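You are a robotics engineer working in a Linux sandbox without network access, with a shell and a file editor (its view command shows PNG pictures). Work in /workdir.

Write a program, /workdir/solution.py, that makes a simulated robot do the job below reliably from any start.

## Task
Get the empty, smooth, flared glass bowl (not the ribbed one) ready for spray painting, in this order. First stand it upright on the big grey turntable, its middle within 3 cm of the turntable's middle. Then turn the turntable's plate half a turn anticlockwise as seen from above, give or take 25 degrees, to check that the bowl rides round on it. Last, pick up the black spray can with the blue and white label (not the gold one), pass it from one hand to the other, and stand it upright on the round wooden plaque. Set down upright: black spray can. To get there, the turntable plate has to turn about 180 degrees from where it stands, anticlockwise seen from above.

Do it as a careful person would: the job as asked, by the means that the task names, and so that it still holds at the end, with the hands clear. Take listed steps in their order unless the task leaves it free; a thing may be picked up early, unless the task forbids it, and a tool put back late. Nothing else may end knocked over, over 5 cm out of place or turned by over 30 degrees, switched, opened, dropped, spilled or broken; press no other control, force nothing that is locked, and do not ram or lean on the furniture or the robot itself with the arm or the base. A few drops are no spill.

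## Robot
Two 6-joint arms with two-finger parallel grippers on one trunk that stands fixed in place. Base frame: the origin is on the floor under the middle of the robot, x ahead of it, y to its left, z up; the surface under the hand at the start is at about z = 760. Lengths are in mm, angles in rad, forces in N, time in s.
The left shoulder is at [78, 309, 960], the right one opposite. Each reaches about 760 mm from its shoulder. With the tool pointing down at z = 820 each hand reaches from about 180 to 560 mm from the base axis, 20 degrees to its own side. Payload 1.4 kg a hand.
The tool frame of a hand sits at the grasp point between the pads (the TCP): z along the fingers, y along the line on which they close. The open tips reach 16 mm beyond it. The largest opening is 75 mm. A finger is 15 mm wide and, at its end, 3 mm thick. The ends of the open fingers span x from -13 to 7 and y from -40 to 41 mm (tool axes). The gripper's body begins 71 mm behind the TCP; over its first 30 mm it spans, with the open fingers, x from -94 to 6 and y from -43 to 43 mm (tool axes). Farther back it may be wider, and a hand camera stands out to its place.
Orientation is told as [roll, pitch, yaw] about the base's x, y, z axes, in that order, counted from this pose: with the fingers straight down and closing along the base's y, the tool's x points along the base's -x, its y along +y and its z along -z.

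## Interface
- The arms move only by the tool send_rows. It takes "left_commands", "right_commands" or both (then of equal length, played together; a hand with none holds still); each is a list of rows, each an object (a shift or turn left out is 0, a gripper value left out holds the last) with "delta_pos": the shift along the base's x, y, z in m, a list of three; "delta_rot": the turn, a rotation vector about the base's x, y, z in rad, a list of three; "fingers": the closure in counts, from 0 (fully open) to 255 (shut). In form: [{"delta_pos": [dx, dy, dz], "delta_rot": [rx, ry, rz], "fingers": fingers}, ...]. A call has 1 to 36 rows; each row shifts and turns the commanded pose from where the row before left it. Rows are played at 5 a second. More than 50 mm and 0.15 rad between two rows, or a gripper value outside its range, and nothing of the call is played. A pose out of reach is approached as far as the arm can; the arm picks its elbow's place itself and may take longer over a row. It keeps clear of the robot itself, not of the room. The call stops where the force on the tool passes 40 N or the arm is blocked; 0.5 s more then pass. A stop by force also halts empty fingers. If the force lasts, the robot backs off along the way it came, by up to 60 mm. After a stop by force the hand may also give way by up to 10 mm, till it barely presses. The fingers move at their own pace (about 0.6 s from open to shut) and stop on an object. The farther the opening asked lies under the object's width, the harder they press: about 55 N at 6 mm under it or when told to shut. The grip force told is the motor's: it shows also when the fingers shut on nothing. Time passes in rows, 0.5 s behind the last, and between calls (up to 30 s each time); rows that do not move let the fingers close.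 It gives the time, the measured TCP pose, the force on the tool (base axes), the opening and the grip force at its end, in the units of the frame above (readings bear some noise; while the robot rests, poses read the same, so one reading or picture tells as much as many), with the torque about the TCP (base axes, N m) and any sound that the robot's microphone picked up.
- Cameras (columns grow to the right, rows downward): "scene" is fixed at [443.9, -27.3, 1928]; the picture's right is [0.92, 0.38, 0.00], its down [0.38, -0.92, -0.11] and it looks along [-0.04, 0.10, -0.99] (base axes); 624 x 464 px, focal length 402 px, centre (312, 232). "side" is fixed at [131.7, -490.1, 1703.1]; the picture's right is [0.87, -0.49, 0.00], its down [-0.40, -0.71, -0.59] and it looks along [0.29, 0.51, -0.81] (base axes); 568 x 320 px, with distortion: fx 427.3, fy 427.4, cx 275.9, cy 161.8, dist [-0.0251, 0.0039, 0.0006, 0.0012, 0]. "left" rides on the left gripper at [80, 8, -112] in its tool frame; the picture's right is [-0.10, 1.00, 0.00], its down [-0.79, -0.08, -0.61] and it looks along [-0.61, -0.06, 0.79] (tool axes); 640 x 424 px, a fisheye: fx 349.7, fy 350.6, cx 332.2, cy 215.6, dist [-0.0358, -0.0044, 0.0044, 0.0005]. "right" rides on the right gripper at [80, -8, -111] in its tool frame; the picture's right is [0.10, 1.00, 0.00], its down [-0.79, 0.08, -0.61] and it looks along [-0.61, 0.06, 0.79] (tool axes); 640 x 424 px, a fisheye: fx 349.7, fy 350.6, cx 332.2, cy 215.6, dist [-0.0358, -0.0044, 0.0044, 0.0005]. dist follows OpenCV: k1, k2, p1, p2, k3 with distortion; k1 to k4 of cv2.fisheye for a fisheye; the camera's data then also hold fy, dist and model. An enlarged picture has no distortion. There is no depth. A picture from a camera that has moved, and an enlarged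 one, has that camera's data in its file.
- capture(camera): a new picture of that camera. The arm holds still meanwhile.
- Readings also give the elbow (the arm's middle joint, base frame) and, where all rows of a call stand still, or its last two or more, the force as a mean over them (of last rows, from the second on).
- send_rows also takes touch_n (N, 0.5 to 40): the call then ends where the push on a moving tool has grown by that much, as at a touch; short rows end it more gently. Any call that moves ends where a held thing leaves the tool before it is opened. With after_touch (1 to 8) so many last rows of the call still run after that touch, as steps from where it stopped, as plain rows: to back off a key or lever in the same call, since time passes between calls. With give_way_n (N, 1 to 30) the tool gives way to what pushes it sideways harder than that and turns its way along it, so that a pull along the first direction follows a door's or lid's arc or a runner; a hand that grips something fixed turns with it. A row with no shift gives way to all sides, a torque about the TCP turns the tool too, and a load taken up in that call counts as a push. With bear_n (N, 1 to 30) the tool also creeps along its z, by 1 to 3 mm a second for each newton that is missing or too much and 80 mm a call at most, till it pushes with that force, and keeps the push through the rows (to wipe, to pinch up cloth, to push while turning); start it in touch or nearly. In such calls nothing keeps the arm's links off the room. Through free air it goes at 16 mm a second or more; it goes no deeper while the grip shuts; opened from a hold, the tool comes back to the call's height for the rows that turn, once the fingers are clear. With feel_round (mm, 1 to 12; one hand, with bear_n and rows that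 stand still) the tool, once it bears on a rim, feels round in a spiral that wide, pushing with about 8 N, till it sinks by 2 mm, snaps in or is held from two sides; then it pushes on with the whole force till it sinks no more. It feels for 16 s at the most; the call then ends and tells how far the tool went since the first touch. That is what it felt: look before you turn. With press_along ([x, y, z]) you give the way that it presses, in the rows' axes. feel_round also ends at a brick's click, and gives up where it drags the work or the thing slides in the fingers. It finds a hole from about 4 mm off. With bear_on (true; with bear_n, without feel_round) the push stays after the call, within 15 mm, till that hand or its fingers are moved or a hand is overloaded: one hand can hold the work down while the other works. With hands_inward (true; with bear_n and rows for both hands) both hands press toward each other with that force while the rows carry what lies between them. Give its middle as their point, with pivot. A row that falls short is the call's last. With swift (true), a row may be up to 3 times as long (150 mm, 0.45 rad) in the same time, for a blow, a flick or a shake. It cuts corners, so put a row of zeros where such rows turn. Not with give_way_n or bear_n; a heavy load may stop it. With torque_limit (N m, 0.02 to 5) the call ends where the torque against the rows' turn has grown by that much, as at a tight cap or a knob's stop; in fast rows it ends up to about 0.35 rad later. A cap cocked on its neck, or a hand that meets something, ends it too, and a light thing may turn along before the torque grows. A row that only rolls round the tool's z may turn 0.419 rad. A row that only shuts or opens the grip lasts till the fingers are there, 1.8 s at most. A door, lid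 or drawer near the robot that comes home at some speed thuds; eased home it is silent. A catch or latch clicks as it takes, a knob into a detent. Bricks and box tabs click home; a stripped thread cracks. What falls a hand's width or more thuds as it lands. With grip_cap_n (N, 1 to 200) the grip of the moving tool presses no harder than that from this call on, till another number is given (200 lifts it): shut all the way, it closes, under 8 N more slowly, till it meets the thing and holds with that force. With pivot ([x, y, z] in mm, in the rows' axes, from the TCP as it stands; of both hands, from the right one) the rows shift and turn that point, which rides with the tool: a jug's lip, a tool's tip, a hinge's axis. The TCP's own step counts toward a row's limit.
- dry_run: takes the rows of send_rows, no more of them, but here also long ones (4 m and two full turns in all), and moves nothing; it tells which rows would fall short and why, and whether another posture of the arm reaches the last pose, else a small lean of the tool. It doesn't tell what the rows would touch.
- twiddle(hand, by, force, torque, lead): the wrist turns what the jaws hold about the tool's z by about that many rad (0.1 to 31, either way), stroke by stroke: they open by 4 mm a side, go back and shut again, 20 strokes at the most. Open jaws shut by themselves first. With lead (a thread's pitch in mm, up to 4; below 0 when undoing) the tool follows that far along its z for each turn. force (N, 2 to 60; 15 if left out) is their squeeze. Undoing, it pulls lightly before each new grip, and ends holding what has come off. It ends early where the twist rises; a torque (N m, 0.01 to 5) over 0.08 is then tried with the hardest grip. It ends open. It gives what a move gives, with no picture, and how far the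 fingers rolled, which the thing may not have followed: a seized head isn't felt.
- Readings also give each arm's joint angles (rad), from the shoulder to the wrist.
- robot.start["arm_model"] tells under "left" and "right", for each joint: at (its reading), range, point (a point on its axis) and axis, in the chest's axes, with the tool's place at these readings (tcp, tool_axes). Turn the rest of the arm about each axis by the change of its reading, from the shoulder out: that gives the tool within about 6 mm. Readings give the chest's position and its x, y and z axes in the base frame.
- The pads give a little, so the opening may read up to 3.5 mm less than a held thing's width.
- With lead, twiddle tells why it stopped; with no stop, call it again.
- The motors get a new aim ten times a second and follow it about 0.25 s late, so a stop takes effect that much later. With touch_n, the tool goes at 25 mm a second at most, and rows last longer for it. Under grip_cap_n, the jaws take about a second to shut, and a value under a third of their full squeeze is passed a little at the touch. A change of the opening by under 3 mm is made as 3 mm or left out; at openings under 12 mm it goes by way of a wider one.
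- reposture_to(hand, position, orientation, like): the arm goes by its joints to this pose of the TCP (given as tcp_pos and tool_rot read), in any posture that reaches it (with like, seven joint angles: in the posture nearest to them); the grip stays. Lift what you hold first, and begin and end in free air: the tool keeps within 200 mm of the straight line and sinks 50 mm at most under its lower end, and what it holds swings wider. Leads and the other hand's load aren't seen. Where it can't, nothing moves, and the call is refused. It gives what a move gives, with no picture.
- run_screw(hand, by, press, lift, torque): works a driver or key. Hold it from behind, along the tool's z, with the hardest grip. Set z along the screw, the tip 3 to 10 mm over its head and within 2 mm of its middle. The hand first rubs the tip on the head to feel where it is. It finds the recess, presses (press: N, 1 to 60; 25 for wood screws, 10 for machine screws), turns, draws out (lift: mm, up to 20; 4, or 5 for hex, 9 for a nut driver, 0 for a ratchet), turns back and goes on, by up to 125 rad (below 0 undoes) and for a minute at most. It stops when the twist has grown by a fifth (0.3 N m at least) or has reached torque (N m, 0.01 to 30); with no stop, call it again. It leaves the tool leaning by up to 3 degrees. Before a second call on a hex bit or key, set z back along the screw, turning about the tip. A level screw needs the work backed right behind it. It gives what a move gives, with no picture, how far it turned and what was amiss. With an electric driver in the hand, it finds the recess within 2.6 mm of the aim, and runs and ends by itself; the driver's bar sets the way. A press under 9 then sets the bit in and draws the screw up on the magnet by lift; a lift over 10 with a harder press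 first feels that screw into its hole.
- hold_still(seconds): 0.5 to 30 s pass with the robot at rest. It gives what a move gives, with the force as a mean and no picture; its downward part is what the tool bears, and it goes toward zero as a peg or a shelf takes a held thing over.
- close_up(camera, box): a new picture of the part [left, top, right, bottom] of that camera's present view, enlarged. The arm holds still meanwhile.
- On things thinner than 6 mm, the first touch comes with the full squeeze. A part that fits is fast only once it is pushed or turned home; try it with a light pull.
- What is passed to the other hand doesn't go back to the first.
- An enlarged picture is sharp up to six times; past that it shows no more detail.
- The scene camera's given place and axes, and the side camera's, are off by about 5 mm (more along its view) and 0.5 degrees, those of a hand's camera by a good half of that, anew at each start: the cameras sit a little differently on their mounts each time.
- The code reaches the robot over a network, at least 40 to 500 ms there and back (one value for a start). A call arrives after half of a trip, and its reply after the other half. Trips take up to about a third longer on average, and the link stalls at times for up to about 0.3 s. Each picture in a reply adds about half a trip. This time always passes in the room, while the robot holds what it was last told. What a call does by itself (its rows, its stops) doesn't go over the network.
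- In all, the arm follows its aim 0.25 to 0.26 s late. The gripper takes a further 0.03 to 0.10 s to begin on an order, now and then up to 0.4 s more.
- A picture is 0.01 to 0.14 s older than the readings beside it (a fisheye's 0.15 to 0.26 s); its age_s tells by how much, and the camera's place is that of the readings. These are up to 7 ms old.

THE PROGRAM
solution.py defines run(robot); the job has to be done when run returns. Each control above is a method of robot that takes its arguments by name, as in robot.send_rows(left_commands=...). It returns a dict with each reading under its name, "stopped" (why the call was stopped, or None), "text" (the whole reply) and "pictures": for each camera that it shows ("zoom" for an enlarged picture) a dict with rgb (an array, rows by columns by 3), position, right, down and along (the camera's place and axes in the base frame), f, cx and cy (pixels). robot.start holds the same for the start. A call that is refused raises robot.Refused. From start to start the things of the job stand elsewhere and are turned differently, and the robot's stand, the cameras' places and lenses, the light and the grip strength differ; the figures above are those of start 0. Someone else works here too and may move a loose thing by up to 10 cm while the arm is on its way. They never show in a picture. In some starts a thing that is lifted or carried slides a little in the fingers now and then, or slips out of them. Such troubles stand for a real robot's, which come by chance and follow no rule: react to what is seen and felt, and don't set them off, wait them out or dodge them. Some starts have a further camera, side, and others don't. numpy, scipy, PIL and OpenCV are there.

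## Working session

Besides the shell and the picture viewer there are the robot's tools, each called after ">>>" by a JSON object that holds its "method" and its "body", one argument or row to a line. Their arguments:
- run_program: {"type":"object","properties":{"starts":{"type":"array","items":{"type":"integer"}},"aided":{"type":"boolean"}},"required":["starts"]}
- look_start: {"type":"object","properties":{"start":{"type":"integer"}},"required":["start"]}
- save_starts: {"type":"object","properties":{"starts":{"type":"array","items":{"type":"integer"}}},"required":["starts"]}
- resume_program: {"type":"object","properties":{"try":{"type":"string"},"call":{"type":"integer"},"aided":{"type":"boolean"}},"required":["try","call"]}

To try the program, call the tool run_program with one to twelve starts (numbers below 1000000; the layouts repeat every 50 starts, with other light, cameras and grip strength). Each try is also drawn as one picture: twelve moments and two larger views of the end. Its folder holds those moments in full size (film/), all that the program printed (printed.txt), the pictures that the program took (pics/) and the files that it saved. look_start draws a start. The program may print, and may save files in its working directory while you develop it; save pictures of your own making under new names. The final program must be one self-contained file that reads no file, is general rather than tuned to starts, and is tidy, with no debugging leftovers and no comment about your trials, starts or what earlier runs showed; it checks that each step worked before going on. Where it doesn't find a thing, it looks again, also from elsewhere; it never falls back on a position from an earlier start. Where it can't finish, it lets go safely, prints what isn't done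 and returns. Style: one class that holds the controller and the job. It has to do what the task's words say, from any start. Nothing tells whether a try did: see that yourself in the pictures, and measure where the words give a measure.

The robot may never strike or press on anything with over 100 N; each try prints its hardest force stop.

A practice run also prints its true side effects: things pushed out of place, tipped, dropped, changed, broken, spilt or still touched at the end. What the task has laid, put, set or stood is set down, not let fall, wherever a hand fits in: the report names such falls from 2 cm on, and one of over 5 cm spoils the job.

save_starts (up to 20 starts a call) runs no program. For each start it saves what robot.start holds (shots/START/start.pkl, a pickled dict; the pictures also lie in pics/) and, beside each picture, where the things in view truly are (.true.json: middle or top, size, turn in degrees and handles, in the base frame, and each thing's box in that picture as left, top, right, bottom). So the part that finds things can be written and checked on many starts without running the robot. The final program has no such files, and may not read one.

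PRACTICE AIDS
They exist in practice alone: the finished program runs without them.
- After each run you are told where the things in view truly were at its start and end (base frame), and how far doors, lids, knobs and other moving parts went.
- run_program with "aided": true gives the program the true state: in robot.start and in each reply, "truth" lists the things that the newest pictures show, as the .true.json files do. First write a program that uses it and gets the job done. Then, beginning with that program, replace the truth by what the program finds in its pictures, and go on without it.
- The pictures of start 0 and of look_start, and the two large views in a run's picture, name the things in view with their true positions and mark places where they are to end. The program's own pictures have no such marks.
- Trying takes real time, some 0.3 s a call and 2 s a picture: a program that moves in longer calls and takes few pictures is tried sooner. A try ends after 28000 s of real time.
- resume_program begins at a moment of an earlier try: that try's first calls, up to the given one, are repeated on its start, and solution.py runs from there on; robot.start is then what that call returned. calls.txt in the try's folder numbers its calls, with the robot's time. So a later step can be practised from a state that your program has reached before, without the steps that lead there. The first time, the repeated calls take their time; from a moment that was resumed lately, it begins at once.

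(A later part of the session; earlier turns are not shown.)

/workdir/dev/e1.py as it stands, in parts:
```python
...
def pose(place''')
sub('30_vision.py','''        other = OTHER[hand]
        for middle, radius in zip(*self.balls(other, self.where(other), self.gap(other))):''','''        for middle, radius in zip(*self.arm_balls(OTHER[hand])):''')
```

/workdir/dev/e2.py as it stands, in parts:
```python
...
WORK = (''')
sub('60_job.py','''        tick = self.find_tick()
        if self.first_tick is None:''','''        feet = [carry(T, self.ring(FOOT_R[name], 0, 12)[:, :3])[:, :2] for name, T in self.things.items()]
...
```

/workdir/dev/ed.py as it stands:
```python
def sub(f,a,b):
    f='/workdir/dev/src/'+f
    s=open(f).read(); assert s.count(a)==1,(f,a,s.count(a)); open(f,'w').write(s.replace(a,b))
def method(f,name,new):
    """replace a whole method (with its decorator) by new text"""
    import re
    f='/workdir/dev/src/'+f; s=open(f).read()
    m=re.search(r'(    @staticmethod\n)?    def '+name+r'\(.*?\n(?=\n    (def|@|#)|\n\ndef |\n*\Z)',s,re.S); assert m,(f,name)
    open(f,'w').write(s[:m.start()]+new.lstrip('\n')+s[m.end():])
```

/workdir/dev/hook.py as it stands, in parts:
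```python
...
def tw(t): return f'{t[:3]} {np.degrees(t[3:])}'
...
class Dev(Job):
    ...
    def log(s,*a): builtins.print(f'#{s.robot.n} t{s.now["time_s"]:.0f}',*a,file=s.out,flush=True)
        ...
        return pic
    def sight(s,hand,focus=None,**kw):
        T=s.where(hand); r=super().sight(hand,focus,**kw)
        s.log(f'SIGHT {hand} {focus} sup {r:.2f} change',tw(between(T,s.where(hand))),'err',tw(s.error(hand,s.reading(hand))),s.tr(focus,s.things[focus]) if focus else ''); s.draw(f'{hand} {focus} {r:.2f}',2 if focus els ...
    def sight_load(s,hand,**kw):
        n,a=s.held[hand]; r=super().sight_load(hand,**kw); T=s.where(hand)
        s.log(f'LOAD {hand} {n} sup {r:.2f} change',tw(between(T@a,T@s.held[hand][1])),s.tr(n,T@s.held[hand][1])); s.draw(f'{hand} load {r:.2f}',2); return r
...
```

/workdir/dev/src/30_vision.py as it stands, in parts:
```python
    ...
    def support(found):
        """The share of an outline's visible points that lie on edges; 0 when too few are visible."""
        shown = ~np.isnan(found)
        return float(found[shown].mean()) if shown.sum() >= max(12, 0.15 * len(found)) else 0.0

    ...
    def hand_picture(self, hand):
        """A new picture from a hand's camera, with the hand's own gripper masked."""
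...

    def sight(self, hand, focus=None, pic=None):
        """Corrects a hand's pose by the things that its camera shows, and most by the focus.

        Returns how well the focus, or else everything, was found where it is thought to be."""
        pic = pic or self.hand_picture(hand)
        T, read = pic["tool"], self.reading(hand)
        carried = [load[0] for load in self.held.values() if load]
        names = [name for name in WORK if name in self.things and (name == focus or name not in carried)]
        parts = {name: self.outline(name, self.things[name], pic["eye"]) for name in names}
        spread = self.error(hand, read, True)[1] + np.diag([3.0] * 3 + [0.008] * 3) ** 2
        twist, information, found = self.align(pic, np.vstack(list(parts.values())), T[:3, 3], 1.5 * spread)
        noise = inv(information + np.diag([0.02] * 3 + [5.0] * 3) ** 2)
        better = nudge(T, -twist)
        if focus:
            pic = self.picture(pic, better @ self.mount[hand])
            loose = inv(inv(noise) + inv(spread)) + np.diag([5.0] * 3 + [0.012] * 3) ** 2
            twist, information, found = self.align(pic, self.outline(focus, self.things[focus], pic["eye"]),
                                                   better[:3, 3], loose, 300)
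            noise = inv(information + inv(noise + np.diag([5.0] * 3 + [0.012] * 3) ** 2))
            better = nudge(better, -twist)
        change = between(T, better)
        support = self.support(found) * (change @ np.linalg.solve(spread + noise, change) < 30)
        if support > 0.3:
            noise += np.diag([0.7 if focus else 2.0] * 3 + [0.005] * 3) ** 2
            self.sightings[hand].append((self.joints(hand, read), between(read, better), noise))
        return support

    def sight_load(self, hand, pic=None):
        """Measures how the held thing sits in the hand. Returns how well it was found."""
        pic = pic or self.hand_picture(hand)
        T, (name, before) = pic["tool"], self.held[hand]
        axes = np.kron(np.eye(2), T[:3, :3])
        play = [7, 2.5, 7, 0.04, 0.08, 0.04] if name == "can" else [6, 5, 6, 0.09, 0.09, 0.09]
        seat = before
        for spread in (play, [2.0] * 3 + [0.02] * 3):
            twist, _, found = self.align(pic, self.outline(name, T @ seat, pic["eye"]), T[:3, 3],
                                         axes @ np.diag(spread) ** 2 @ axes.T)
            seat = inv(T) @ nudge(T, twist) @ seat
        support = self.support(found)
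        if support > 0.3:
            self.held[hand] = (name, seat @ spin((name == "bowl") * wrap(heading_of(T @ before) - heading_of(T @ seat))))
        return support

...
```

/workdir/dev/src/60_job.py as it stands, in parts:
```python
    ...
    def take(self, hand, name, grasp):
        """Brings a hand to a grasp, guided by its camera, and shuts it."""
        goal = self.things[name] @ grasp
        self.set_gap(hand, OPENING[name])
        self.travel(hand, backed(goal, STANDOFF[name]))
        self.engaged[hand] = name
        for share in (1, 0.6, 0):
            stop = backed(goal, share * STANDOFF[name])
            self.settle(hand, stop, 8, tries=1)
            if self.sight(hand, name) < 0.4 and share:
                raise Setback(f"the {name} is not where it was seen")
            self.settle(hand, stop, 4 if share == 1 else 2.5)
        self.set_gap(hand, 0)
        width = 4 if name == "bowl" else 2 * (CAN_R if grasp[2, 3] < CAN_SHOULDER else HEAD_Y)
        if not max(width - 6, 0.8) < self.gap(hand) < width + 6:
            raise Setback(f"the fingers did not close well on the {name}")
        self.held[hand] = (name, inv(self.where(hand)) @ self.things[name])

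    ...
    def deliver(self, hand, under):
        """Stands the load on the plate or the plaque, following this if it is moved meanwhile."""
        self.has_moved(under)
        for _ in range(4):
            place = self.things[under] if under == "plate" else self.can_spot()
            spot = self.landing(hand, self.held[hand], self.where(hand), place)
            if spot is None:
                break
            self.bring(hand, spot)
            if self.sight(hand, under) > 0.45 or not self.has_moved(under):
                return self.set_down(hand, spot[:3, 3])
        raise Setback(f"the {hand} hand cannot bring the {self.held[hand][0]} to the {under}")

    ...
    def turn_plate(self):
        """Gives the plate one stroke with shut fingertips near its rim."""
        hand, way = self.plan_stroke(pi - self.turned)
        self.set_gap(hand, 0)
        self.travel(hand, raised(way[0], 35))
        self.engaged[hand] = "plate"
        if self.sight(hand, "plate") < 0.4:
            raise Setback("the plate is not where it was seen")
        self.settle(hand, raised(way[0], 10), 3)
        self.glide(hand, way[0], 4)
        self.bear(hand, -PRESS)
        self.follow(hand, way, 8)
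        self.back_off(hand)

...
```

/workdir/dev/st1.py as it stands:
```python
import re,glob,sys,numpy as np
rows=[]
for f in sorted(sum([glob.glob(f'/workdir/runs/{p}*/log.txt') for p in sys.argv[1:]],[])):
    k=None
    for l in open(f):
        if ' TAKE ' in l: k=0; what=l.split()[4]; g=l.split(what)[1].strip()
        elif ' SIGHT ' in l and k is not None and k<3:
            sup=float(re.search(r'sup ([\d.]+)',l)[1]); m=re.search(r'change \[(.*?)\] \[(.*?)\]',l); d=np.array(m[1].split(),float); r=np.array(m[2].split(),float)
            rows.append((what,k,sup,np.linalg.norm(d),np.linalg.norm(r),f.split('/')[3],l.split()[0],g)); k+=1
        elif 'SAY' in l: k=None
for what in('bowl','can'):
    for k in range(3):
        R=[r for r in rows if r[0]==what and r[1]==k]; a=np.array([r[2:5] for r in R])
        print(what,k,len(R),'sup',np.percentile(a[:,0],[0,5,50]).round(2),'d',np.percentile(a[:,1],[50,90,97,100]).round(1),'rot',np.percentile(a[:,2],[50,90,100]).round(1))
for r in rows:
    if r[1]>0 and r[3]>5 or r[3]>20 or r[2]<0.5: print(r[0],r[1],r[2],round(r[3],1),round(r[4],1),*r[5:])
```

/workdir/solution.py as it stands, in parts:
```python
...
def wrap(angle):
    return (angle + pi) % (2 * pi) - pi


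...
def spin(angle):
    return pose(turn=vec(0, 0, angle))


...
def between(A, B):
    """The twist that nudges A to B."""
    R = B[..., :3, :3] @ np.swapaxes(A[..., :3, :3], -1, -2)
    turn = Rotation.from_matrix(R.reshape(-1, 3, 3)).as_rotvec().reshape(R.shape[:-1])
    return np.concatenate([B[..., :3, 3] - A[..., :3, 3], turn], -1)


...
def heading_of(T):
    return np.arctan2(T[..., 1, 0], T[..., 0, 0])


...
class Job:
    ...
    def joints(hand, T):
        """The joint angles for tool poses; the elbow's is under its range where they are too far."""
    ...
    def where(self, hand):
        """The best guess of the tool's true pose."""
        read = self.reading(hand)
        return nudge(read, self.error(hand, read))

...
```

```bash
cd /workdir/dev; cat > e3.py <<'E'
from ed import *
sub('30_vision.py','''    def sight(self, hand, focus=None, pic=None):
        """Corrects a hand's pose by the things that its camera shows, and most by the focus.

        Returns how well the focus, or else everything, was found where it is thought to be."""
        pic = pic or self.hand_picture(hand)
''','''    def sight(self, hand, focus=None, at_most=60):
        """Corrects a hand's pose, by at most so many mm, from what its camera shows and most from the focus.

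        Returns whether the focus, or else everything, was found about where it is thought to be."""
        pic = self.hand_picture(hand)
''')
sub('30_vision.py','''        support = self.support(found) * (change @ np.linalg.solve(spread + noise, change) < 30)
        if support > 0.3:
            noise += np.diag([0.7 if focus else 2.0] * 3 + [0.005] * 3) ** 2
            self.sightings[hand].append((self.joints(hand, read), between(read, better), noise))
        return support
''','''        if (self.support(found) < (0.43 if focus else 0.3) or norm(change[:3]) > at_most
                or change @ np.linalg.solve(spread + noise, change) > 30):
            return False
        noise += np.diag([0.7 if focus else 2.0] * 3 + [0.005] * 3) ** 2
        self.sightings[hand].append((self.joints(hand, read), between(read, better), noise))
        return True
''')
sub('30_vision.py','''    def sight_load(self, hand, pic=None):
        """Measures how the held thing sits in the hand. Returns how well it was found."""
        pic = pic or self.hand_picture(hand)
''','''    def sight_load(self, hand):
        """Measures how the held thing sits in the hand."""
        pic = self.hand_picture(hand)
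''')
sub('30_vision.py','''        support = self.support(found)
        if support > 0.3:
            self.held[hand] = (name, seat @ spin((name == "bowl") * wrap(heading_of(T @ before) - heading_of(T @ seat))))
        return support
''','''        if self.support(found) > 0.3:
            idle_turn = wrap(heading_of(T @ before) - heading_of(T @ seat)) if name == "bowl" else 0
            self.held[hand] = (name, seat @ spin(idle_turn))
''')
sub('60_job.py','''        for share in (1, 0.6, 0):
''','''        for share, doubt in ((1, 30), (0.6, 12), (0, 4.5)):
''')
sub('60_job.py','if self.sight(hand, name) < 0.4 and share:','if not self.sight(hand, name, doubt) and share:')
sub('60_job.py','if self.sight(hand, under) > 0.45 or not','if self.sight(hand, under, 20) or not')
sub('60_job.py','if self.sight(hand, "plate") < 0.4:','if not self.sight(hand, "plate"):')
s=open('hook.py').read()
s=s.replace('''def sight(s,hand,focus=None,**kw):
        T=s.where(hand); r=super().sight(hand,focus,**kw)''','''def sight(s,hand,focus=None,*a):
        T=s.where(hand); ok=super().sight(hand,focus,*a); r=s.support(s.aligns[-1][3][2])''').replace("sup {r:.2f} change',tw(between(T,s.where(hand)))","sup {r:.2f}{'' if ok else ' REJECTED'} change\",tw(between(T,s.where(hand)))".replace("{'' if ok else ' REJECTED'}","{'' if ok else ' REJECTED'}")).replace("s.log(f'SIGHT {hand}",'s.log(f"SIGHT {hand}').replace("2 if focus else 1); return r","2 if focus else 1); return ok").replace("r=super().sight_load(hand,**kw);","super().sight_load(hand); r=s.support(s.aligns[-1][3][2]);")
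open('hook.py','w').write(s)
E
python3 e3.py; grep -n 'SIGHT\|sight' hook.py; cd ..; python3 dev/build.py dev/hook.py; python3 -c "import ast;ast.parse(open('solution.py').read())"
```

```text
48:        s.dump.append((s.robot.n,hand,{k:v for k,v in s.now.items() if k not in('pictures','text')},{k:v for k,v in pic.items() if k not in('rgb','edges','hidden')},dict(s.things),dict(s.held),dict(s.mount),{h:list(v) for h,v in s.sightings.items()},dict(s.robot.truth)))
50:    def sight(s,hand,focus=None,*a):
51:        T=s.where(hand); ok=super().sight(hand,focus,*a); r=s.support(s.aligns[-1][3][2])
52:        s.log(f"SIGHT {hand} {focus} sup {r:.2f}{'' if ok else ' REJECTED'} change",tw(between(T,s.where(hand))),'err',tw(s.error(hand,s.reading(hand))),s.tr(focus,s.things[focus]) if focus else ''); s.draw(f'{hand} {focus} {r:.2f}',2 if focus else 1); return ok
53:    def sight_load(s,hand,**kw):
54:        n,a=s.held[hand]; super().sight_load(hand); r=s.support(s.aligns[-1][3][2]); T=s.where(hand)
1518 lines
```

>>> {"method": "run_program", "body": {
  "starts": [14,15,17,18,19,20,22,23,24,26,27,28],
  "aided": true
}}

```text
start 14: the program ran to its end; ended at 326 s after 181 calls; force stops 0; side effects: none; picture: runs/017_start14/film.png
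truly, at the start (base frame, mm): flared bowl middle [592.0, 71.0, 807.0], turned 15.0 degrees; turntable top [578.0, -192.0, 786.0], turned -90.0 degrees; turntable plate middle [578.0, -192.0, 782.0], turned to 0.0 degrees (shut 0.0, open 360.0); black spray paint can middle [291.0, 116.0, 873.0], turned 26.0 degrees; round wooden plaque middle [266.0, -158.0, 766.0], turned -8.0 degrees; black can trigger middle [263.0, 102.0, 960.0], turned to -0.0 degrees (shut 0.0, open 17.0); ribbed bowl middle [588.0, 352.0, 804.0], turned -90.0 degrees; bag of wooden balls middle [596.0, 372.0, 776.0], its own corners [[530.0, 330.0, 774.0], [593.0, 295.0, 770.0], [657.0, 403.0, 802.0], [593.0, 439.0, 805.0]], 86% lying open
truly, at the end (base frame, mm): flared bowl middle [571.0, -198.0, 833.0], turned -169.0 degrees; turntable top [578.0, -192.0, 786.0], turned 89.0 degrees; turntable plate middle [578.0, -192.0, 782.0], turned to 179.4 degrees (shut 0.0, open 360.0); black spray paint can middle [256.0, -160.0, 885.0], turned 29.0 degrees; round wooden plaque middle [266.0, -158.0, 766.0], turned -8.0 degrees
truly, parts that move: turntable plate turns from 0 (shut) to 360 (open) degrees: 0 at the start, -0.6 to 179.5 on the way, 179.4 at the end; black can trigger turns from 0 (shut) to 17 (open) degrees: -0 at the start, -0 to -0 on the way, -0 at the end; outlet switch turns from -14 (shut) to 14 (open) degrees: 14 at the start, 14 to 14 on the way, 14 at the end; wire stand turns from 0 (shut) to 60 (open) degrees: -0 at the start, -0 to -0 on the way, -0 at the end; glue gun trigger turns from 0 (shut) to 18 (open) degrees: -0 at the start, -0 to -0 on the way, -0 at the end; loaded glue stick slides from 0 (shut) to 100 (open) mm: 30 at the start, 30 to 30 on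 the way, 30 at the end
Done.

start 15: the program ran to its end; ended at 412 s after 188 calls; force stops 0; side effects: none; picture: runs/017_start15/film.png
truly, at the start (base frame, mm): flared bowl middle [537.0, -8.0, 807.0], turned -19.0 degrees; turntable top [578.0, -242.0, 786.0], turned -90.0 degrees; turntable plate middle [578.0, -242.0, 782.0], turned to 0.0 degrees (shut 0.0, open 360.0); black spray paint can middle [386.0, 260.0, 873.0], turned 19.0 degrees; round wooden plaque middle [327.0, -120.0, 766.0], turned 111.0 degrees; black can trigger middle [357.0, 250.0, 960.0], turned to -0.0 degrees (shut 0.0, open 17.0); ribbed bowl middle [588.0, 302.0, 804.0], turned -90.0 degrees; bag of wooden balls middle [596.0, 322.0, 776.0], its own corners [[530.0, 280.0, 774.0], [593.0, 245.0, 770.0], [657.0, 353.0, 802.0], [593.0, 389.0, 805.0]], 86% lying open
truly, at the end (base frame, mm): flared bowl middle [581.0, -239.0, 833.0], turned 160.0 degrees; turntable top [578.0, -242.0, 786.0], turned 89.0 degrees; turntable plate middle [578.0, -242.0, 782.0], turned to 179.2 degrees (shut 0.0, open 360.0); black spray paint can middle [322.0, -115.0, 885.0], turned -88.0 degrees; round wooden plaque middle [327.0, -120.0, 766.0], turned 111.0 degrees
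truly, parts that move: turntable plate turns from 0 (shut) to 360 (open) degrees: 0 at the start, -1.4 to 182 on the way, 179.2 at the end; black can trigger turns from 0 (shut) to 17 (open) degrees: -0 at the start, -0 to -0 on the way, -0 at the end; wire stand turns from 0 (shut) to 60 (open) degrees: -0 at the start, -0 to -0 on the way, -0 at the end; glue gun trigger turns from 0 (shut) to 18 (open) degrees: -0 at the start, -0 to -0 on the way, -0 at the end; loaded glue stick slides from 0 (shut) to 100 (open) mm: 30 at the start, 30 to 30 on the way, 30 at the end; outlet switch turns from -14 (shut) to 14 (open) degrees: 14 at the start, 14 to 14 on the way, 14 at the end
Done.

start 17: the program ran to its end; ended at 296 s after 164 calls; force stops 0; side effects: none; picture: runs/017_start17/film.png
truly, at the start (base frame, mm): flared bowl middle [624.0, -120.0, 807.0], turned 146.0 degrees; turntable top [414.0, -332.0, 786.0], turned -135.0 degrees; turntable plate middle [414.0, -332.0, 782.0], turned to 0.0 degrees (shut 0.0, open 360.0); black spray paint can middle [465.0, 178.0, 873.0], turned -54.0 degrees; round wooden plaque middle [414.0, -39.0, 766.0], turned 37.0 degrees; black can trigger middle [447.0, 203.0, 960.0], turned to -0.0 degrees (shut 0.0, open 17.0); outlet switch middle [256.0, -553.0, 798.0], turned to 14.0 degrees (shut -14.0, open 14.0); glue gun plug middle [311.0, -608.0, 801.0], turned -135.0 degrees; sanding block middle [113.0, -516.0, 775.0], turned -60.0 degrees; loaded glue stick middle [683.0, -422.0, 852.0], slid to 30.0 (shut 0.0, open 100.0); glue gun middle [683.0, -396.0, 790.0], turned -90.0 degrees; glue gun trigger middle [683.0, -399.0, 798.0], turned to -0.0 degrees (shut 0.0, open 18.0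); wire stand middle [683.0, -370.0, 775.0], turned to -0.0 degrees (shut 0.0, open 60.0); glue gun cord middle [549.0, -587.0, 771.0]; sheet of paper middle [706.0, -339.0, 762.0], its own corners [[766.0, -227.0, 775.0], [629.0, -235.0, 760.0], [642.0, -451.0, 760.0], [779.0, -442.0, 777.0]], 100% lying open; art brush middle [92.0, -587.0, 764.0], turned -47.0 degrees
truly, at the end (base frame, mm): flared bowl middle [404.0, -330.0, 833.0], turned -31.0 degrees; turntable top [414.0, -332.0, 786.0], turned 49.0 degrees; turntable plate middle [414.0, -332.0, 782.0], turned to 183.7 degrees (shut 0.0, open 360.0); black spray paint can middle [413.0, -39.0, 885.0], turned -74.0 degrees; round wooden plaque middle [413.0, -38.0, 766.0], turned 37.0 degrees; outlet switch middle [256.0, -553.0, 798.0], turned to 14.0 degrees (shut -14.0, open 14.0); sanding block middle [113.0, -516.0, 775.0], turned -60.0 degrees; glue gun plug middle [311.0, -608.0, 801.0], turned -135.0 degrees; art brush middle [92.0, -587.0, 764.0], turned -47.0 degrees; desk fan vanes middle [325.0, -826.0, 1025.0], turned to 0.0 degrees (shut 0.0, open 180.0); art brush middle [67.0, -612.0, 764.0], turned -43.0 degrees; brush pot middle [85.0, -735.0, 809.0], turned -135.0 degrees; desk fan speed dial middle [330.0, -798.0, 807.0], turned to 0.0 degrees (shut 0.0, open 120.0); desk fan middle [317.0, -867.0, 959.0], turned 170.0 degrees
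truly, parts that move: turntable plate turns from 0 (shut) to 360 (open) degrees: 0 at the start, -0.7 to 183.7 on the way, 183.7 at the end; black can trigger turns from 0 (shut) to 17 (open) degrees: -0 at the start, -0 to -0 on the way, -0 at the end; outlet switch turns from -14 (shut) to 14 (open) degrees: 14 at the start, 14 to 14 on the way, 14 at the end; loaded glue stick slides from 0 (shut) to 100 (open) mm: 30 at the start, 30 to 30 on the way, 30 at the end; glue gun trigger turns from 0 (shut) to 18 (open) degrees: -0 at the start, -0 to -0 on the way, -0 at the end; wire stand turns from 0 (shut) to 60 (open) degrees: -0 at the start, -0 to -0 on the way, -0 at the end; desk fan vanes turns from 0 (shut) to 180 (open) degrees: 0 at the start, 0 to 0 on the way, 0 at the end; desk fan speed dial turns from 0 (shut) to 120 (open) degrees: 0 at the start, 0 to 0 on the way, 0 at the end
Done.

start 18: the program ran to its end; ended at 349 s after 188 calls; force stops 0; side effects: none; picture: runs/017_start18/film.png
truly, at the start (base frame, mm): flared bowl middle [587.0, 60.0, 807.0], turned -8.0 degrees; turntable top [628.0, -242.0, 786.0], turned -90.0 degrees; turntable plate middle [628.0, -242.0, 782.0], turned to 0.0 degrees (shut 0.0, open 360.0); black spray paint can middle [382.0, 77.0, 873.0], turned 129.0 degrees; round wooden plaque middle [423.0, -135.0, 766.0], turned -22.0 degrees; black can trigger middle [401.0, 53.0, 960.0], turned to -0.0 degrees (shut 0.0, open 17.0); ribbed bowl middle [638.0, 302.0, 804.0], turned -90.0 degrees; bag of wooden balls middle [646.0, 322.0, 776.0], its own corners [[580.0, 280.0, 774.0], [643.0, 245.0, 770.0], [707.0, 353.0, 802.0], [643.0, 389.0, 805.0]], 86% lying open
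truly, at the end (base frame, mm): flared bowl middle [621.0, -247.0, 833.0], turned 153.0 degrees; turntable top [628.0, -242.0, 786.0], turned 90.0 degrees; turntable plate middle [628.0, -242.0, 782.0], turned to 180.4 degrees (shut 0.0, open 360.0); black spray paint can middle [436.0, -135.0, 885.0], turned 96.0 degrees; round wooden plaque middle [423.0, -135.0, 766.0], turned -22.0 degrees
truly, parts that move: turntable plate turns from 0 (shut) to 360 (open) degrees: 0 at the start, 0 to 180.4 on the way, 180.4 at the end; black can trigger turns from 0 (shut) to 17 (open) degrees: -0 at the start, -0 to -0 on the way, -0 at the end; outlet switch turns from -14 (shut) to 14 (open) degrees: 14 at the start, 14 to 14 on the way, 14 at the end; loaded glue stick slides from 0 (shut) to 100 (open) mm: 30 at the start, 30 to 30 on the way, 30 at the end; wire stand turns from 0 (shut) to 60 (open) degrees: -0 at the start, -0 to -0 on the way, -0 at the end; glue gun trigger turns from 0 (shut) to 18 (open) degrees: -0 at the start, -0 to -0 on the way, -0 at the end
Done.

start 19: the program ran to its end; ended at 392 s after 197 calls; force stops 0; side effects: none; picture: runs/017_start19/film.png
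truly, at the start (base frame, mm): flared bowl middle [690.0, -2.0, 807.0], turned -176.0 degrees; turntable top [678.0, -292.0, 786.0], turned -90.0 degrees; turntable plate middle [678.0, -292.0, 782.0], turned to 0.0 degrees (shut 0.0, open 360.0); black spray paint can middle [457.0, 208.0, 873.0], turned -162.0 degrees; round wooden plaque middle [426.0, -315.0, 766.0], turned 48.0 degrees; black can trigger middle [486.0, 217.0, 960.0], turned to -0.0 degrees (shut 0.0, open 17.0); painting turntable middle [678.0, -292.0, 768.0], turned -90.0 degrees
truly, at the end (base frame, mm): flared bowl middle [679.0, -290.0, 833.0], turned -1.0 degrees; turntable top [678.0, -292.0, 786.0], turned 89.0 degrees; turntable plate middle [678.0, -292.0, 782.0], turned to 178.7 degrees (shut 0.0, open 360.0); black spray paint can middle [430.0, -305.0, 885.0], turned 101.0 degrees; round wooden plaque middle [426.0, -315.0, 766.0], turned 48.0 degrees
truly, parts that move: turntable plate turns from 0 (shut) to 360 (open) degrees: 0 at the start, 0 to 179.7 on the way, 178.7 at the end; black can trigger turns from 0 (shut) to 17 (open) degrees: -0 at the start, -0 to -0 on the way, -0 at the end; outlet switch turns from -14 (shut) to 14 (open) degrees: 14 at the start, 14 to 14 on the way, 14 at the end; wire stand turns from 0 (shut) to 60 (open) degrees: -0 at the start, -0 to -0 on the way, -0 at the end; glue gun trigger turns from 0 (shut) to 18 (open) degrees: -0 at the start, -0 to -0 on the way, -0 at the end; loaded glue stick slides from 0 (shut) to 100 (open) mm: 30 at the start, 30 to 30 on the way, 30 at the end
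Done.

start 20: the program ran to its end; ended at 363 s after 192 calls; force stops 0; side effects: none; picture: runs/017_start20/film.png
truly, at the start (base frame, mm): flared bowl middle [672.0, 20.0, 807.0], turned 11.0 degrees; turntable top [678.0, -192.0, 786.0], turned -90.0 degrees; turntable plate middle [678.0, -192.0, 782.0], turned to 0.0 degrees (shut 0.0, open 360.0); black spray paint can middle [384.0, 286.0, 873.0], turned -44.0 degrees; round wooden plaque middle [419.0, -210.0, 766.0], turned 33.0 degrees; black can trigger middle [362.0, 307.0, 960.0], turned to -0.0 degrees (shut 0.0, open 17.0); painting turntable middle [678.0, -192.0, 768.0], turned -90.0 degrees
truly, at the end (base frame, mm): flared bowl middle [676.0, -192.0, 833.0], turned -169.0 degrees; turntable top [678.0, -192.0, 786.0], turned 90.0 degrees; turntable plate middle [678.0, -192.0, 782.0], turned to 180.0 degrees (shut 0.0, open 360.0); black spray paint can middle [424.0, -203.0, 885.0], turned -106.0 degrees; round wooden plaque middle [419.0, -210.0, 766.0], turned 33.0 degrees
truly, parts that move: turntable plate turns from 0 (shut) to 360 (open) degrees: 0 at the start, -3.4 to 181.2 on the way, 180 at the end; black can trigger turns from 0 (shut) to 17 (open) degrees: -0 at the start, -0 to -0 on the way, -0 at the end; outlet switch turns from -14 (shut) to 14 (open) degrees: 14 at the start, 14 to 14 on the way, 14 at the end; wire stand turns from 0 (shut) to 60 (open) degrees: -0 at the start, -0 to -0 on the way, -0 at the end; glue gun trigger turns from 0 (shut) to 18 (open) degrees: -0 at the start, -0 to -0 on the way, -0 at the end; loaded glue stick slides from 0 (shut) to 100 (open) mm: 30 at the start, 30 to 30 on the way, 30 at the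 end
Done.

start 22: the program ran to its end; ended at 473 s after 232 calls; force stops 0; side effects: none; picture: runs/017_start22/film.png
truly, at the start (base frame, mm): flared bowl middle [631.0, 90.0, 807.0], turned 108.0 degrees; turntable top [628.0, -142.0, 786.0], turned -90.0 degrees; turntable plate middle [628.0, -142.0, 782.0], turned to 0.0 degrees (shut 0.0, open 360.0); black spray paint can middle [458.0, 262.0, 873.0], turned 115.0 degrees; round wooden plaque middle [392.0, 87.0, 766.0], turned -17.0 degrees; black can trigger middle [471.0, 234.0, 960.0], turned to -0.0 degrees (shut 0.0, open 17.0)
truly, at the end (base frame, mm): flared bowl middle [637.0, -144.0, 833.0], turned -80.0 degrees; turntable top [628.0, -142.0, 786.0], turned 91.0 degrees; turntable plate middle [628.0, -142.0, 782.0], turned to 180.7 degrees (shut 0.0, open 360.0); black spray paint can middle [388.0, 74.0, 885.0], turned 87.0 degrees; round wooden plaque middle [392.0, 87.0, 766.0], turned -17.0 degrees
truly, parts that move: turntable plate turns from 0 (shut) to 360 (open) degrees: 0 at the start, -2.1 to 180.7 on the way, 180.7 at the end; black can trigger turns from 0 (shut) to 17 (open) degrees: -0 at the start, -0 to -0 on the way, -0 at the end; wire stand turns from 0 (shut) to 60 (open) degrees: -0 at the start, -0 to -0 on the way, -0 at the end; glue gun trigger turns from 0 (shut) to 18 (open) degrees: -0 at the start, -0 to -0 on the way, -0 at the end; loaded glue stick slides from 0 (shut) to 100 (open) mm: 30 at the start, 30 to 30 on the way, 30 at the end; outlet switch turns from -14 (shut) to 14 (open) degrees: 14 at the start, 14 to 14 on the way, 14 at the end
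Setback: the right arm did not get there: right hand out of reach, approached as far as the arm can.
Done.

start 23: the program ran to its end; ended at 394 s after 186 calls; force stops 0; side effects: none; picture: runs/017_start23/film.png
truly, at the start (base frame, mm): flared bowl middle [673.0, 60.0, 807.0], turned 177.0 degrees; turntable top [628.0, -192.0, 786.0], turned -90.0 degrees; turntable plate middle [628.0, -192.0, 782.0], turned to 0.0 degrees (shut 0.0, open 360.0); black spray paint can middle [457.0, 193.0, 873.0], turned -71.0 degrees; round wooden plaque middle [397.0, -105.0, 766.0], turned 147.0 degrees; black can trigger middle [447.0, 222.0, 960.0], turned to -0.0 degrees (shut 0.0, open 17.0); painting turntable middle [628.0, -192.0, 768.0], turned -90.0 degrees; ribbed bowl middle [638.0, 352.0, 804.0], turned -90.0 degrees; bag of wooden balls middle [646.0, 372.0, 776.0], its own corners [[580.0, 330.0, 774.0], [643.0, 295.0, 770.0], [707.0, 403.0, 802.0], [643.0, 439.0, 805.0]], 86% lying open
truly, at the end (base frame, mm): flared bowl middle [628.0, -191.0, 833.0], turned -3.0 degrees; turntable top [628.0, -192.0, 786.0], turned 90.0 degrees; turntable plate middle [628.0, -192.0, 782.0], turned to 179.7 degrees (shut 0.0, open 360.0); black spray paint can middle [396.0, -98.0, 885.0], turned -89.0 degrees; round wooden plaque middle [397.0, -105.0, 766.0], turned 147.0 degrees
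truly, parts that move: turntable plate turns from 0 (shut) to 360 (open) degrees: 0 at the start, 0 to 180.5 on the way, 179.7 at the end; black can trigger turns from 0 (shut) to 17 (open) degrees: -0 at the start, -0 to -0 on the way, -0 at the end; wire stand turns from 0 (shut) to 60 (open) degrees: -0 at the start, -0 to -0 on the way, -0 at the end; loaded glue stick slides from 0 (shut) to 100 (open) mm: 30 at the start, 30 to 30 on the way, 30 at the end; glue gun trigger turns from 0 (shut) to 18 (open) degrees: -0 at the start, -0 to -0 on the way, -0 at the end; outlet switch turns from -14 (shut) to 14 (open) degrees: 14 at the start, 14 to 14 on the way, 14 at the end
Done.

start 24: the program ran to its end; ended at 449 s after 230 calls; force stops 0; side effects: none; picture: runs/017_start24/film.png
truly, at the start (base frame, mm): flared bowl middle [671.0, 82.0, 807.0], turned -87.0 degrees; turntable top [628.0, -142.0, 786.0], turned -90.0 degrees; turntable plate middle [628.0, -142.0, 782.0], turned to 0.0 degrees (shut 0.0, open 360.0); black spray paint can middle [417.0, 246.0, 873.0], turned -139.0 degrees; round wooden plaque middle [348.0, 79.0, 766.0], turned -87.0 degrees
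truly, at the end (base frame, mm): flared bowl middle [629.0, -138.0, 833.0], turned 76.0 degrees; turntable top [628.0, -142.0, 786.0], turned 92.0 degrees; turntable plate middle [628.0, -142.0, 782.0], turned to 182.3 degrees (shut 0.0, open 360.0); black spray paint can middle [348.0, 69.0, 885.0], turned -149.0 degrees; round wooden plaque middle [348.0, 79.0, 766.0], turned -87.0 degrees
truly, parts that move: turntable plate turns from 0 (shut) to 360 (open) degrees: 0 at the start, -0.3 to 182.3 on the way, 182.3 at the end; black can trigger turns from 0 (shut) to 17 (open) degrees: -0 at the start, -0 to -0 on the way, -0 at the end; outlet switch turns from -14 (shut) to 14 (open) degrees: 14 at the start, 14 to 14 on the way, 14 at the end; loaded glue stick slides from 0 (shut) to 100 (open) mm: 30 at the start, 30 to 30 on the way, 30 at the end; glue gun trigger turns from 0 (shut) to 18 (open) degrees: -0 at the start, -0 to -0 on the way, -0 at the end; wire stand turns from 0 (shut) to 60 (open) degrees: -0 at the start, -0 to -0 on the way, 0 at the end
Setback: the right arm did not get there: stopped in row 8 (right hand): the held thing left the tool; the commanded pose is now the measured one.
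Done.

start 26: the program ran to its end; ended at 399 s after 234 calls; force stops 0; side effects: none; picture: runs/017_start26/film.png
truly, at the start (base frame, mm): flared bowl middle [589.0, 162.0, 807.0], turned 77.0 degrees; turntable top [628.0, -142.0, 786.0], turned -90.0 degrees; turntable plate middle [628.0, -142.0, 782.0], turned to 0.0 degrees (shut 0.0, open 360.0); black spray paint can middle [337.0, 94.0, 873.0], turned -92.0 degrees; round wooden plaque middle [286.0, -73.0, 766.0], turned -91.0 degrees; black can trigger middle [338.0, 125.0, 960.0], turned to -0.0 degrees (shut 0.0, open 17.0); ribbed bowl middle [638.0, 402.0, 804.0], turned -90.0 degrees; bag of wooden balls middle [646.0, 422.0, 776.0], its own corners [[580.0, 380.0, 774.0], [643.0, 345.0, 770.0], [707.0, 453.0, 802.0], [643.0, 489.0, 805.0]], 86% lying open
truly, at the end (base frame, mm): flared bowl middle [631.0, -140.0, 833.0], turned -150.0 degrees; turntable top [628.0, -142.0, 786.0], turned 90.0 degrees; turntable plate middle [628.0, -142.0, 782.0], turned to 180.0 degrees (shut 0.0, open 360.0); black spray paint can middle [285.0, -72.0, 885.0], turned -120.0 degrees; round wooden plaque middle [286.0, -73.0, 766.0], turned -91.0 degrees
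truly, parts that move: turntable plate turns from 0 (shut) to 360 (open) degrees: 0 at the start, 0 to 180 on the way, 180 at the end; black can trigger turns from 0 (shut) to 17 (open) degrees: -0 at the start, -0 to -0 on the way, -0 at the end; outlet switch turns from -14 (shut) to 14 (open) degrees: 14 at the start, 14 to 14 on the way, 14 at the end; loaded glue stick slides from 0 (shut) to 100 (open) mm: 30 at the start, 30 to 30 on the way, 30 at the end; glue gun trigger turns from 0 (shut) to 18 (open) degrees: -0 at the start, -0 to -0 on the way, -0 at the end; wire stand turns from 0 (shut) to 60 (open) degrees: -0 at the start, -0 to -0 on the way, -0 at the end
Done.

start 27: the program ran to its end; ended at 370 s after 187 calls; force stops 0; side effects: none; picture: runs/017_start27/film.png
truly, at the start (base frame, mm): flared bowl middle [602.0, 151.0, 807.0], turned -106.0 degrees; turntable top [628.0, -142.0, 786.0], turned -90.0 degrees; turntable plate middle [628.0, -142.0, 782.0], turned to 0.0 degrees (shut 0.0, open 360.0); black spray paint can middle [349.0, 341.0, 873.0], turned 147.0 degrees; round wooden plaque middle [454.0, -78.0, 766.0], turned -179.0 degrees; black can trigger middle [375.0, 324.0, 960.0], turned to -0.0 degrees (shut 0.0, open 17.0); ribbed bowl middle [638.0, 402.0, 804.0], turned -90.0 degrees
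truly, at the end (base frame, mm): flared bowl middle [623.0, -138.0, 833.0], turned 68.0 degrees; turntable top [628.0, -142.0, 786.0], turned 89.0 degrees; turntable plate middle [628.0, -142.0, 782.0], turned to 178.8 degrees (shut 0.0, open 360.0); black spray paint can middle [447.0, -79.0, 886.0], turned 72.0 degrees; round wooden plaque middle [454.0, -78.0, 766.0], turned -179.0 degrees
truly, parts that move: turntable plate turns from 0 (shut) to 360 (open) degrees: 0 at the start, 0 to 179.5 on the way, 178.8 at the end; black can trigger turns from 0 (shut) to 17 (open) degrees: -0 at the start, -0 to -0 on the way, -0 at the end; wire stand turns from 0 (shut) to 60 (open) degrees: -0 at the start, -0 to -0 on the way, -0 at the end; loaded glue stick slides from 0 (shut) to 100 (open) mm: 30 at the start, 30 to 30 on the way, 30 at the end; glue gun trigger turns from 0 (shut) to 18 (open) degrees: -0 at the start, -0 to -0 on the way, -0 at the end; outlet switch turns from -14 (shut) to 14 (open) degrees: 14 at the start, 14 to 14 on the way, 14 at the end
Done.

start 28: the program ran to its end; ended at 374 s after 194 calls; force stops 0; side effects: none; picture: runs/017_start28/film.png
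truly, at the start (base frame, mm): flared bowl middle [676.0, 86.0, 807.0], turned -89.0 degrees; turntable top [628.0, -242.0, 786.0], turned -90.0 degrees; turntable plate middle [628.0, -242.0, 782.0], turned to 0.0 degrees (shut 0.0, open 360.0); black spray paint can middle [306.0, 215.0, 873.0], turned 29.0 degrees; round wooden plaque middle [351.0, -136.0, 766.0], turned -63.0 degrees; black can trigger middle [279.0, 200.0, 960.0], turned to -0.0 degrees (shut 0.0, open 17.0); ribbed bowl middle [638.0, 302.0, 804.0], turned -90.0 degrees
truly, at the end (base frame, mm): flared bowl middle [631.0, -242.0, 833.0], turned 61.0 degrees; turntable top [628.0, -242.0, 786.0], turned 90.0 degrees; turntable plate middle [628.0, -242.0, 782.0], turned to 180.1 degrees (shut 0.0, open 360.0); black spray paint can middle [353.0, -133.0, 885.0], turned -74.0 degrees; round wooden plaque middle [351.0, -136.0, 766.0], turned -63.0 degrees
truly, parts that move: turntable plate turns from 0 (shut) to 360 (open) degrees: 0 at the start, -3.3 to 180.1 on the way, 180.1 at the end; black can trigger turns from 0 (shut) to 17 (open) degrees: -0 at the start, -0 to -0 on the way, -0 at the end; wire stand turns from 0 (shut) to 60 (open) degrees: -0 at the start, -0 to -0 on the way, -0 at the end; glue gun trigger turns from 0 (shut) to 18 (open) degrees: -0 at the start, -0 to -0 on the way, -0 at the end; loaded glue stick slides from 0 (shut) to 100 (open) mm: 30 at the start, 30 to 30 on the way, 30 at the end; outlet switch turns from -14 (shut) to 14 (open) degrees: 14 at the start, 14 to 14 on the way, 14 at the end
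Done.
```

```bash
cd /workdir/runs; grep -B6 -A3 'SAY Setback' 017_start22/log.txt | cut -c1-190; echo; grep -B5 -A14 'SAY Setback' 017_start24/log.txt | grep -v INSPECT| cut -c1-170; echo; for s in 26 15 19; do grep -E 'TURN |PLACE|MOVE_CAN|REJ' 017_start$s/log.txt | cut -c1-60 | tr '\n' ';'; echo; done; python3 ../dev/st1.py 017; grep -h REJ 017*/log.txt | grep -v plaque | cut -c1-60
```

```text
#51 t112 LOAD right bowl sup 0.79 change [-11.2   1.9  -8.7] [-2.8  2.8  0.1] | vs true [-17.2  -3.   11.6] tilt 5.1/3 z782.0
#52 t115   r 9r  at [ 561. -182.  902.] miss [-0.6 -1.5  2. ] [-0.5  0.2 -0.2] B4.7/5.6 F [ 1.  0. -0.] w 2.8  
#53 t119   r 12r  at [ 566. -181.  898.] miss [4.8 1.3 8.8] [ 0.4 -1.6  0.4] B4.7/4.2 F [-0. -0. -1.] w 2.8  
#53 t119 LET_GO right
#54 t120   r 5r  at [ 565. -181.  894.] miss [-1.1  0.  -3.4] [-0.2 -0.1 -0.1] B-0.5/-1.5 F [ 1. -0.  3.] w 2.8  
#55 t123   r 5r f65 at [ 566. -181.  896.] moved [ 1.  -0.1  1.7] [ 0.1 -0.3 -0.1] B0.0/-2.3 F [2. 1. 0.] w 55.4 the right arm did not get there: right hand out of reach, approached as far a
#55 t123 SAY Setback: the right arm did not get there: right hand out of reach, approached as far as the arm can.
#56 t125   r 5r  at [ 566. -181.  896.] miss [ 0.   0.  -0.1] [0. 0. 0.] B0.0/-0.0 F [1. 1. 0.] w 55.4  
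#57 t128   r 14r  at [ 514. -208.  932.] miss [ -8.2  -1.3 -19.3] [ 0.   0.3 -0.1] B0.0/-3.9 F [ 4.  0. -0.] w 55.4  
#58 t134   r 25r  at [ 125. -553. 1106.] miss [ -8.8  -1.  -16. ] [-0.2  0.1 -0.1] B0.0/-4.7 F [ 1.  1. -3.] w 55.4  

#137 t291   r 2r  at [419. 247. 984.] miss [ 0.2 -0.3  0.8] [ 0.  -0.1  0. ] B0.0/-0.6 F [-4. -6. -2.] w 74.9  
#138 t293   r 5r f255 at [419. 248. 984.] moved [0.  0.5 0.1] [-0.2  0.2  0. ] B0.0/-0.0 F [-2. -3.  1.] w 37.8  
#138 t293 LIFT right
#139 t295   r 7r  at [420. 248. 986.] miss [ 1.1 -0.4  2.1] [ 0.2 -0.2  0. ] B5.5/5.0 F [ 0.  0. -4.] w 37.8  
#140 t298   r 12r  at [ 425.  255. 1050.] miss [ 6.2  7.6 36.6] [ 5.5 -3.1 -0.2] B0.0/0.6 F [1. 0. 0.] w 0.0 the right arm did not get there: stopped in row 8 (right hand
#140 t298 SAY Setback: the right arm did not get there: stopped in row 8 (right hand): the held thing left the tool; the commanded pose is now the measured one.
#141 t300   r 5r f0 at [ 425.  255. 1050.] moved [ 0.3 -0.3 -0.3] [-0.   0.1 -0.1] B0.0/0.1 F [-0.  2. -0.] w 74.9  
#142 t302   r 5r  at [ 425.  255. 1050.] miss [0. 0. 0.] [0. 0. 0.] B0.0/0.1 F [0. 1. 1.] w 74.9  
#143 t305   r 12r  at [ 383.  219. 1064.] miss [ 0.9  1.3 -2.3] [-0.4 -0.   0.1] B0.0/0.4 F [2. 6. 1.] w 74.9  
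#144 t312   r 30r  at [ 386. -511. 1113.] miss [ 2.3 -0.3  3.1] [-0.1 -0.5  0.1] B0.0/-0.4 F [ 5. -2.  3.] w 74.9  
#145 t314   r 10r  at [ 150. -537. 1115.] moved [-235.8  -26.2    1.8] [ 12.1   5.1 -34. ] B0.0/-0.8 F [ 1. -1.  2.] w 74.9  
#145 t314 SURVEY
#153 t314 TURN 181.9 true 182.3 left 1
#153 t314 MOVE_CAN

#10 t13 TURN 0.0 true 0.0 left 3;#25 t58 PLACE_BOWL;#73 t126 TURN 1.1 true 0.8 left 2;#93 t169 TURN 77.3 true 77.9 left 2;#112 t212 TURN 155.3 true 155.2 left 2;#130 t249 TURN 179.9 true 180.0 left 1;#130 t249 MOVE_CAN;#178 t327 SIGHT right plaque sup 0.26 REJECTED change [0. 0.;#195 t348 TURN 179.9 true 180.0 left 1;#195 t348 MOVE_CAN;#215 t375 SIGHT right plaque sup 0.00 REJECTED change [-0.1 ;#234 t397 TURN 179.9 true 180.0 left 0;#234 t397 TURN 179.9 true 180.0 left 0;
#11 t14 TURN 0.0 true 0.0 left 3;#27 t76 PLACE_BOWL;#66 t146 TURN 0.3 true 0.3 left 2;#84 t193 TURN 81.1 true 81.4 left 2;#103 t242 TURN 168.7 true 168.8 left 2;#120 t278 TURN 179.0 true 179.2 left 1;#120 t278 MOVE_CAN;#166 t379 SIGHT right plaque sup 0.42 REJECTED change [ 0.  ;#171 t384 SIGHT right plaque sup 0.24 REJECTED change [-0.  ;#188 t407 TURN 179.0 true 179.2 left 0;#188 t407 TURN 179.0 true 179.2 left 0;
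#10 t13 TURN 0.0 true 0.0 left 3;#26 t68 PLACE_BOWL;#72 t138 TURN 1.7 true 0.9 left 2;#90 t184 TURN 72.5 true 74.6 left 2;#108 t228 TURN 148.1 true 149.4 left 2;#125 t264 TURN 177.9 true 178.7 left 1;#125 t264 MOVE_CAN;#179 t365 SIGHT right plaque sup 0.20 REJECTED change [ 0.1 ;#197 t388 TURN 177.6 true 178.7 left 0;#197 t388 TURN 177.6 true 178.7 left 0;
bowl 0 13 sup [0.58 0.6  0.7 ] d [3.8 5.4 5.7 5.9] rot [0.7 1.5 2. ]
bowl 1 13 sup [0.6  0.64 0.75] d [1.7 2.2 2.6 2.8] rot [0.2 0.6 0.7]
bowl 2 13 sup [0.54 0.58 0.77] d [0.8 1.2 1.4 1.5] rot [0.4 0.6 0.8]
can 0 26 sup [0.46 0.52 0.74] d [ 5.   8.7 10.5 10.5] rot [0.9 1.8 3.3]
can 1 26 sup [0.49 0.53 0.75] d [1.2 2.2 2.6 2.7] rot [0.3 0.6 2.3]
can 2 26 sup [0.55 0.58 0.7 ] d [1.5 2.2 3.2 5. ] rot [0.8 1.5 1.6]
can 0 0.49 3.7 1.0 017_start24 #130 [  1.    0.  216.2]z[-9.4  0.  -3.4]
can 0 0.46 0.7 0.3 017_start24 #157 [  1.    0.  216.2]z[-9.4  0.  -3.4]
can 1 0.49 1.8 0.2 017_start24 #160 [  1.    0.  216.2]z[-9.4  0.  -3.4]
```

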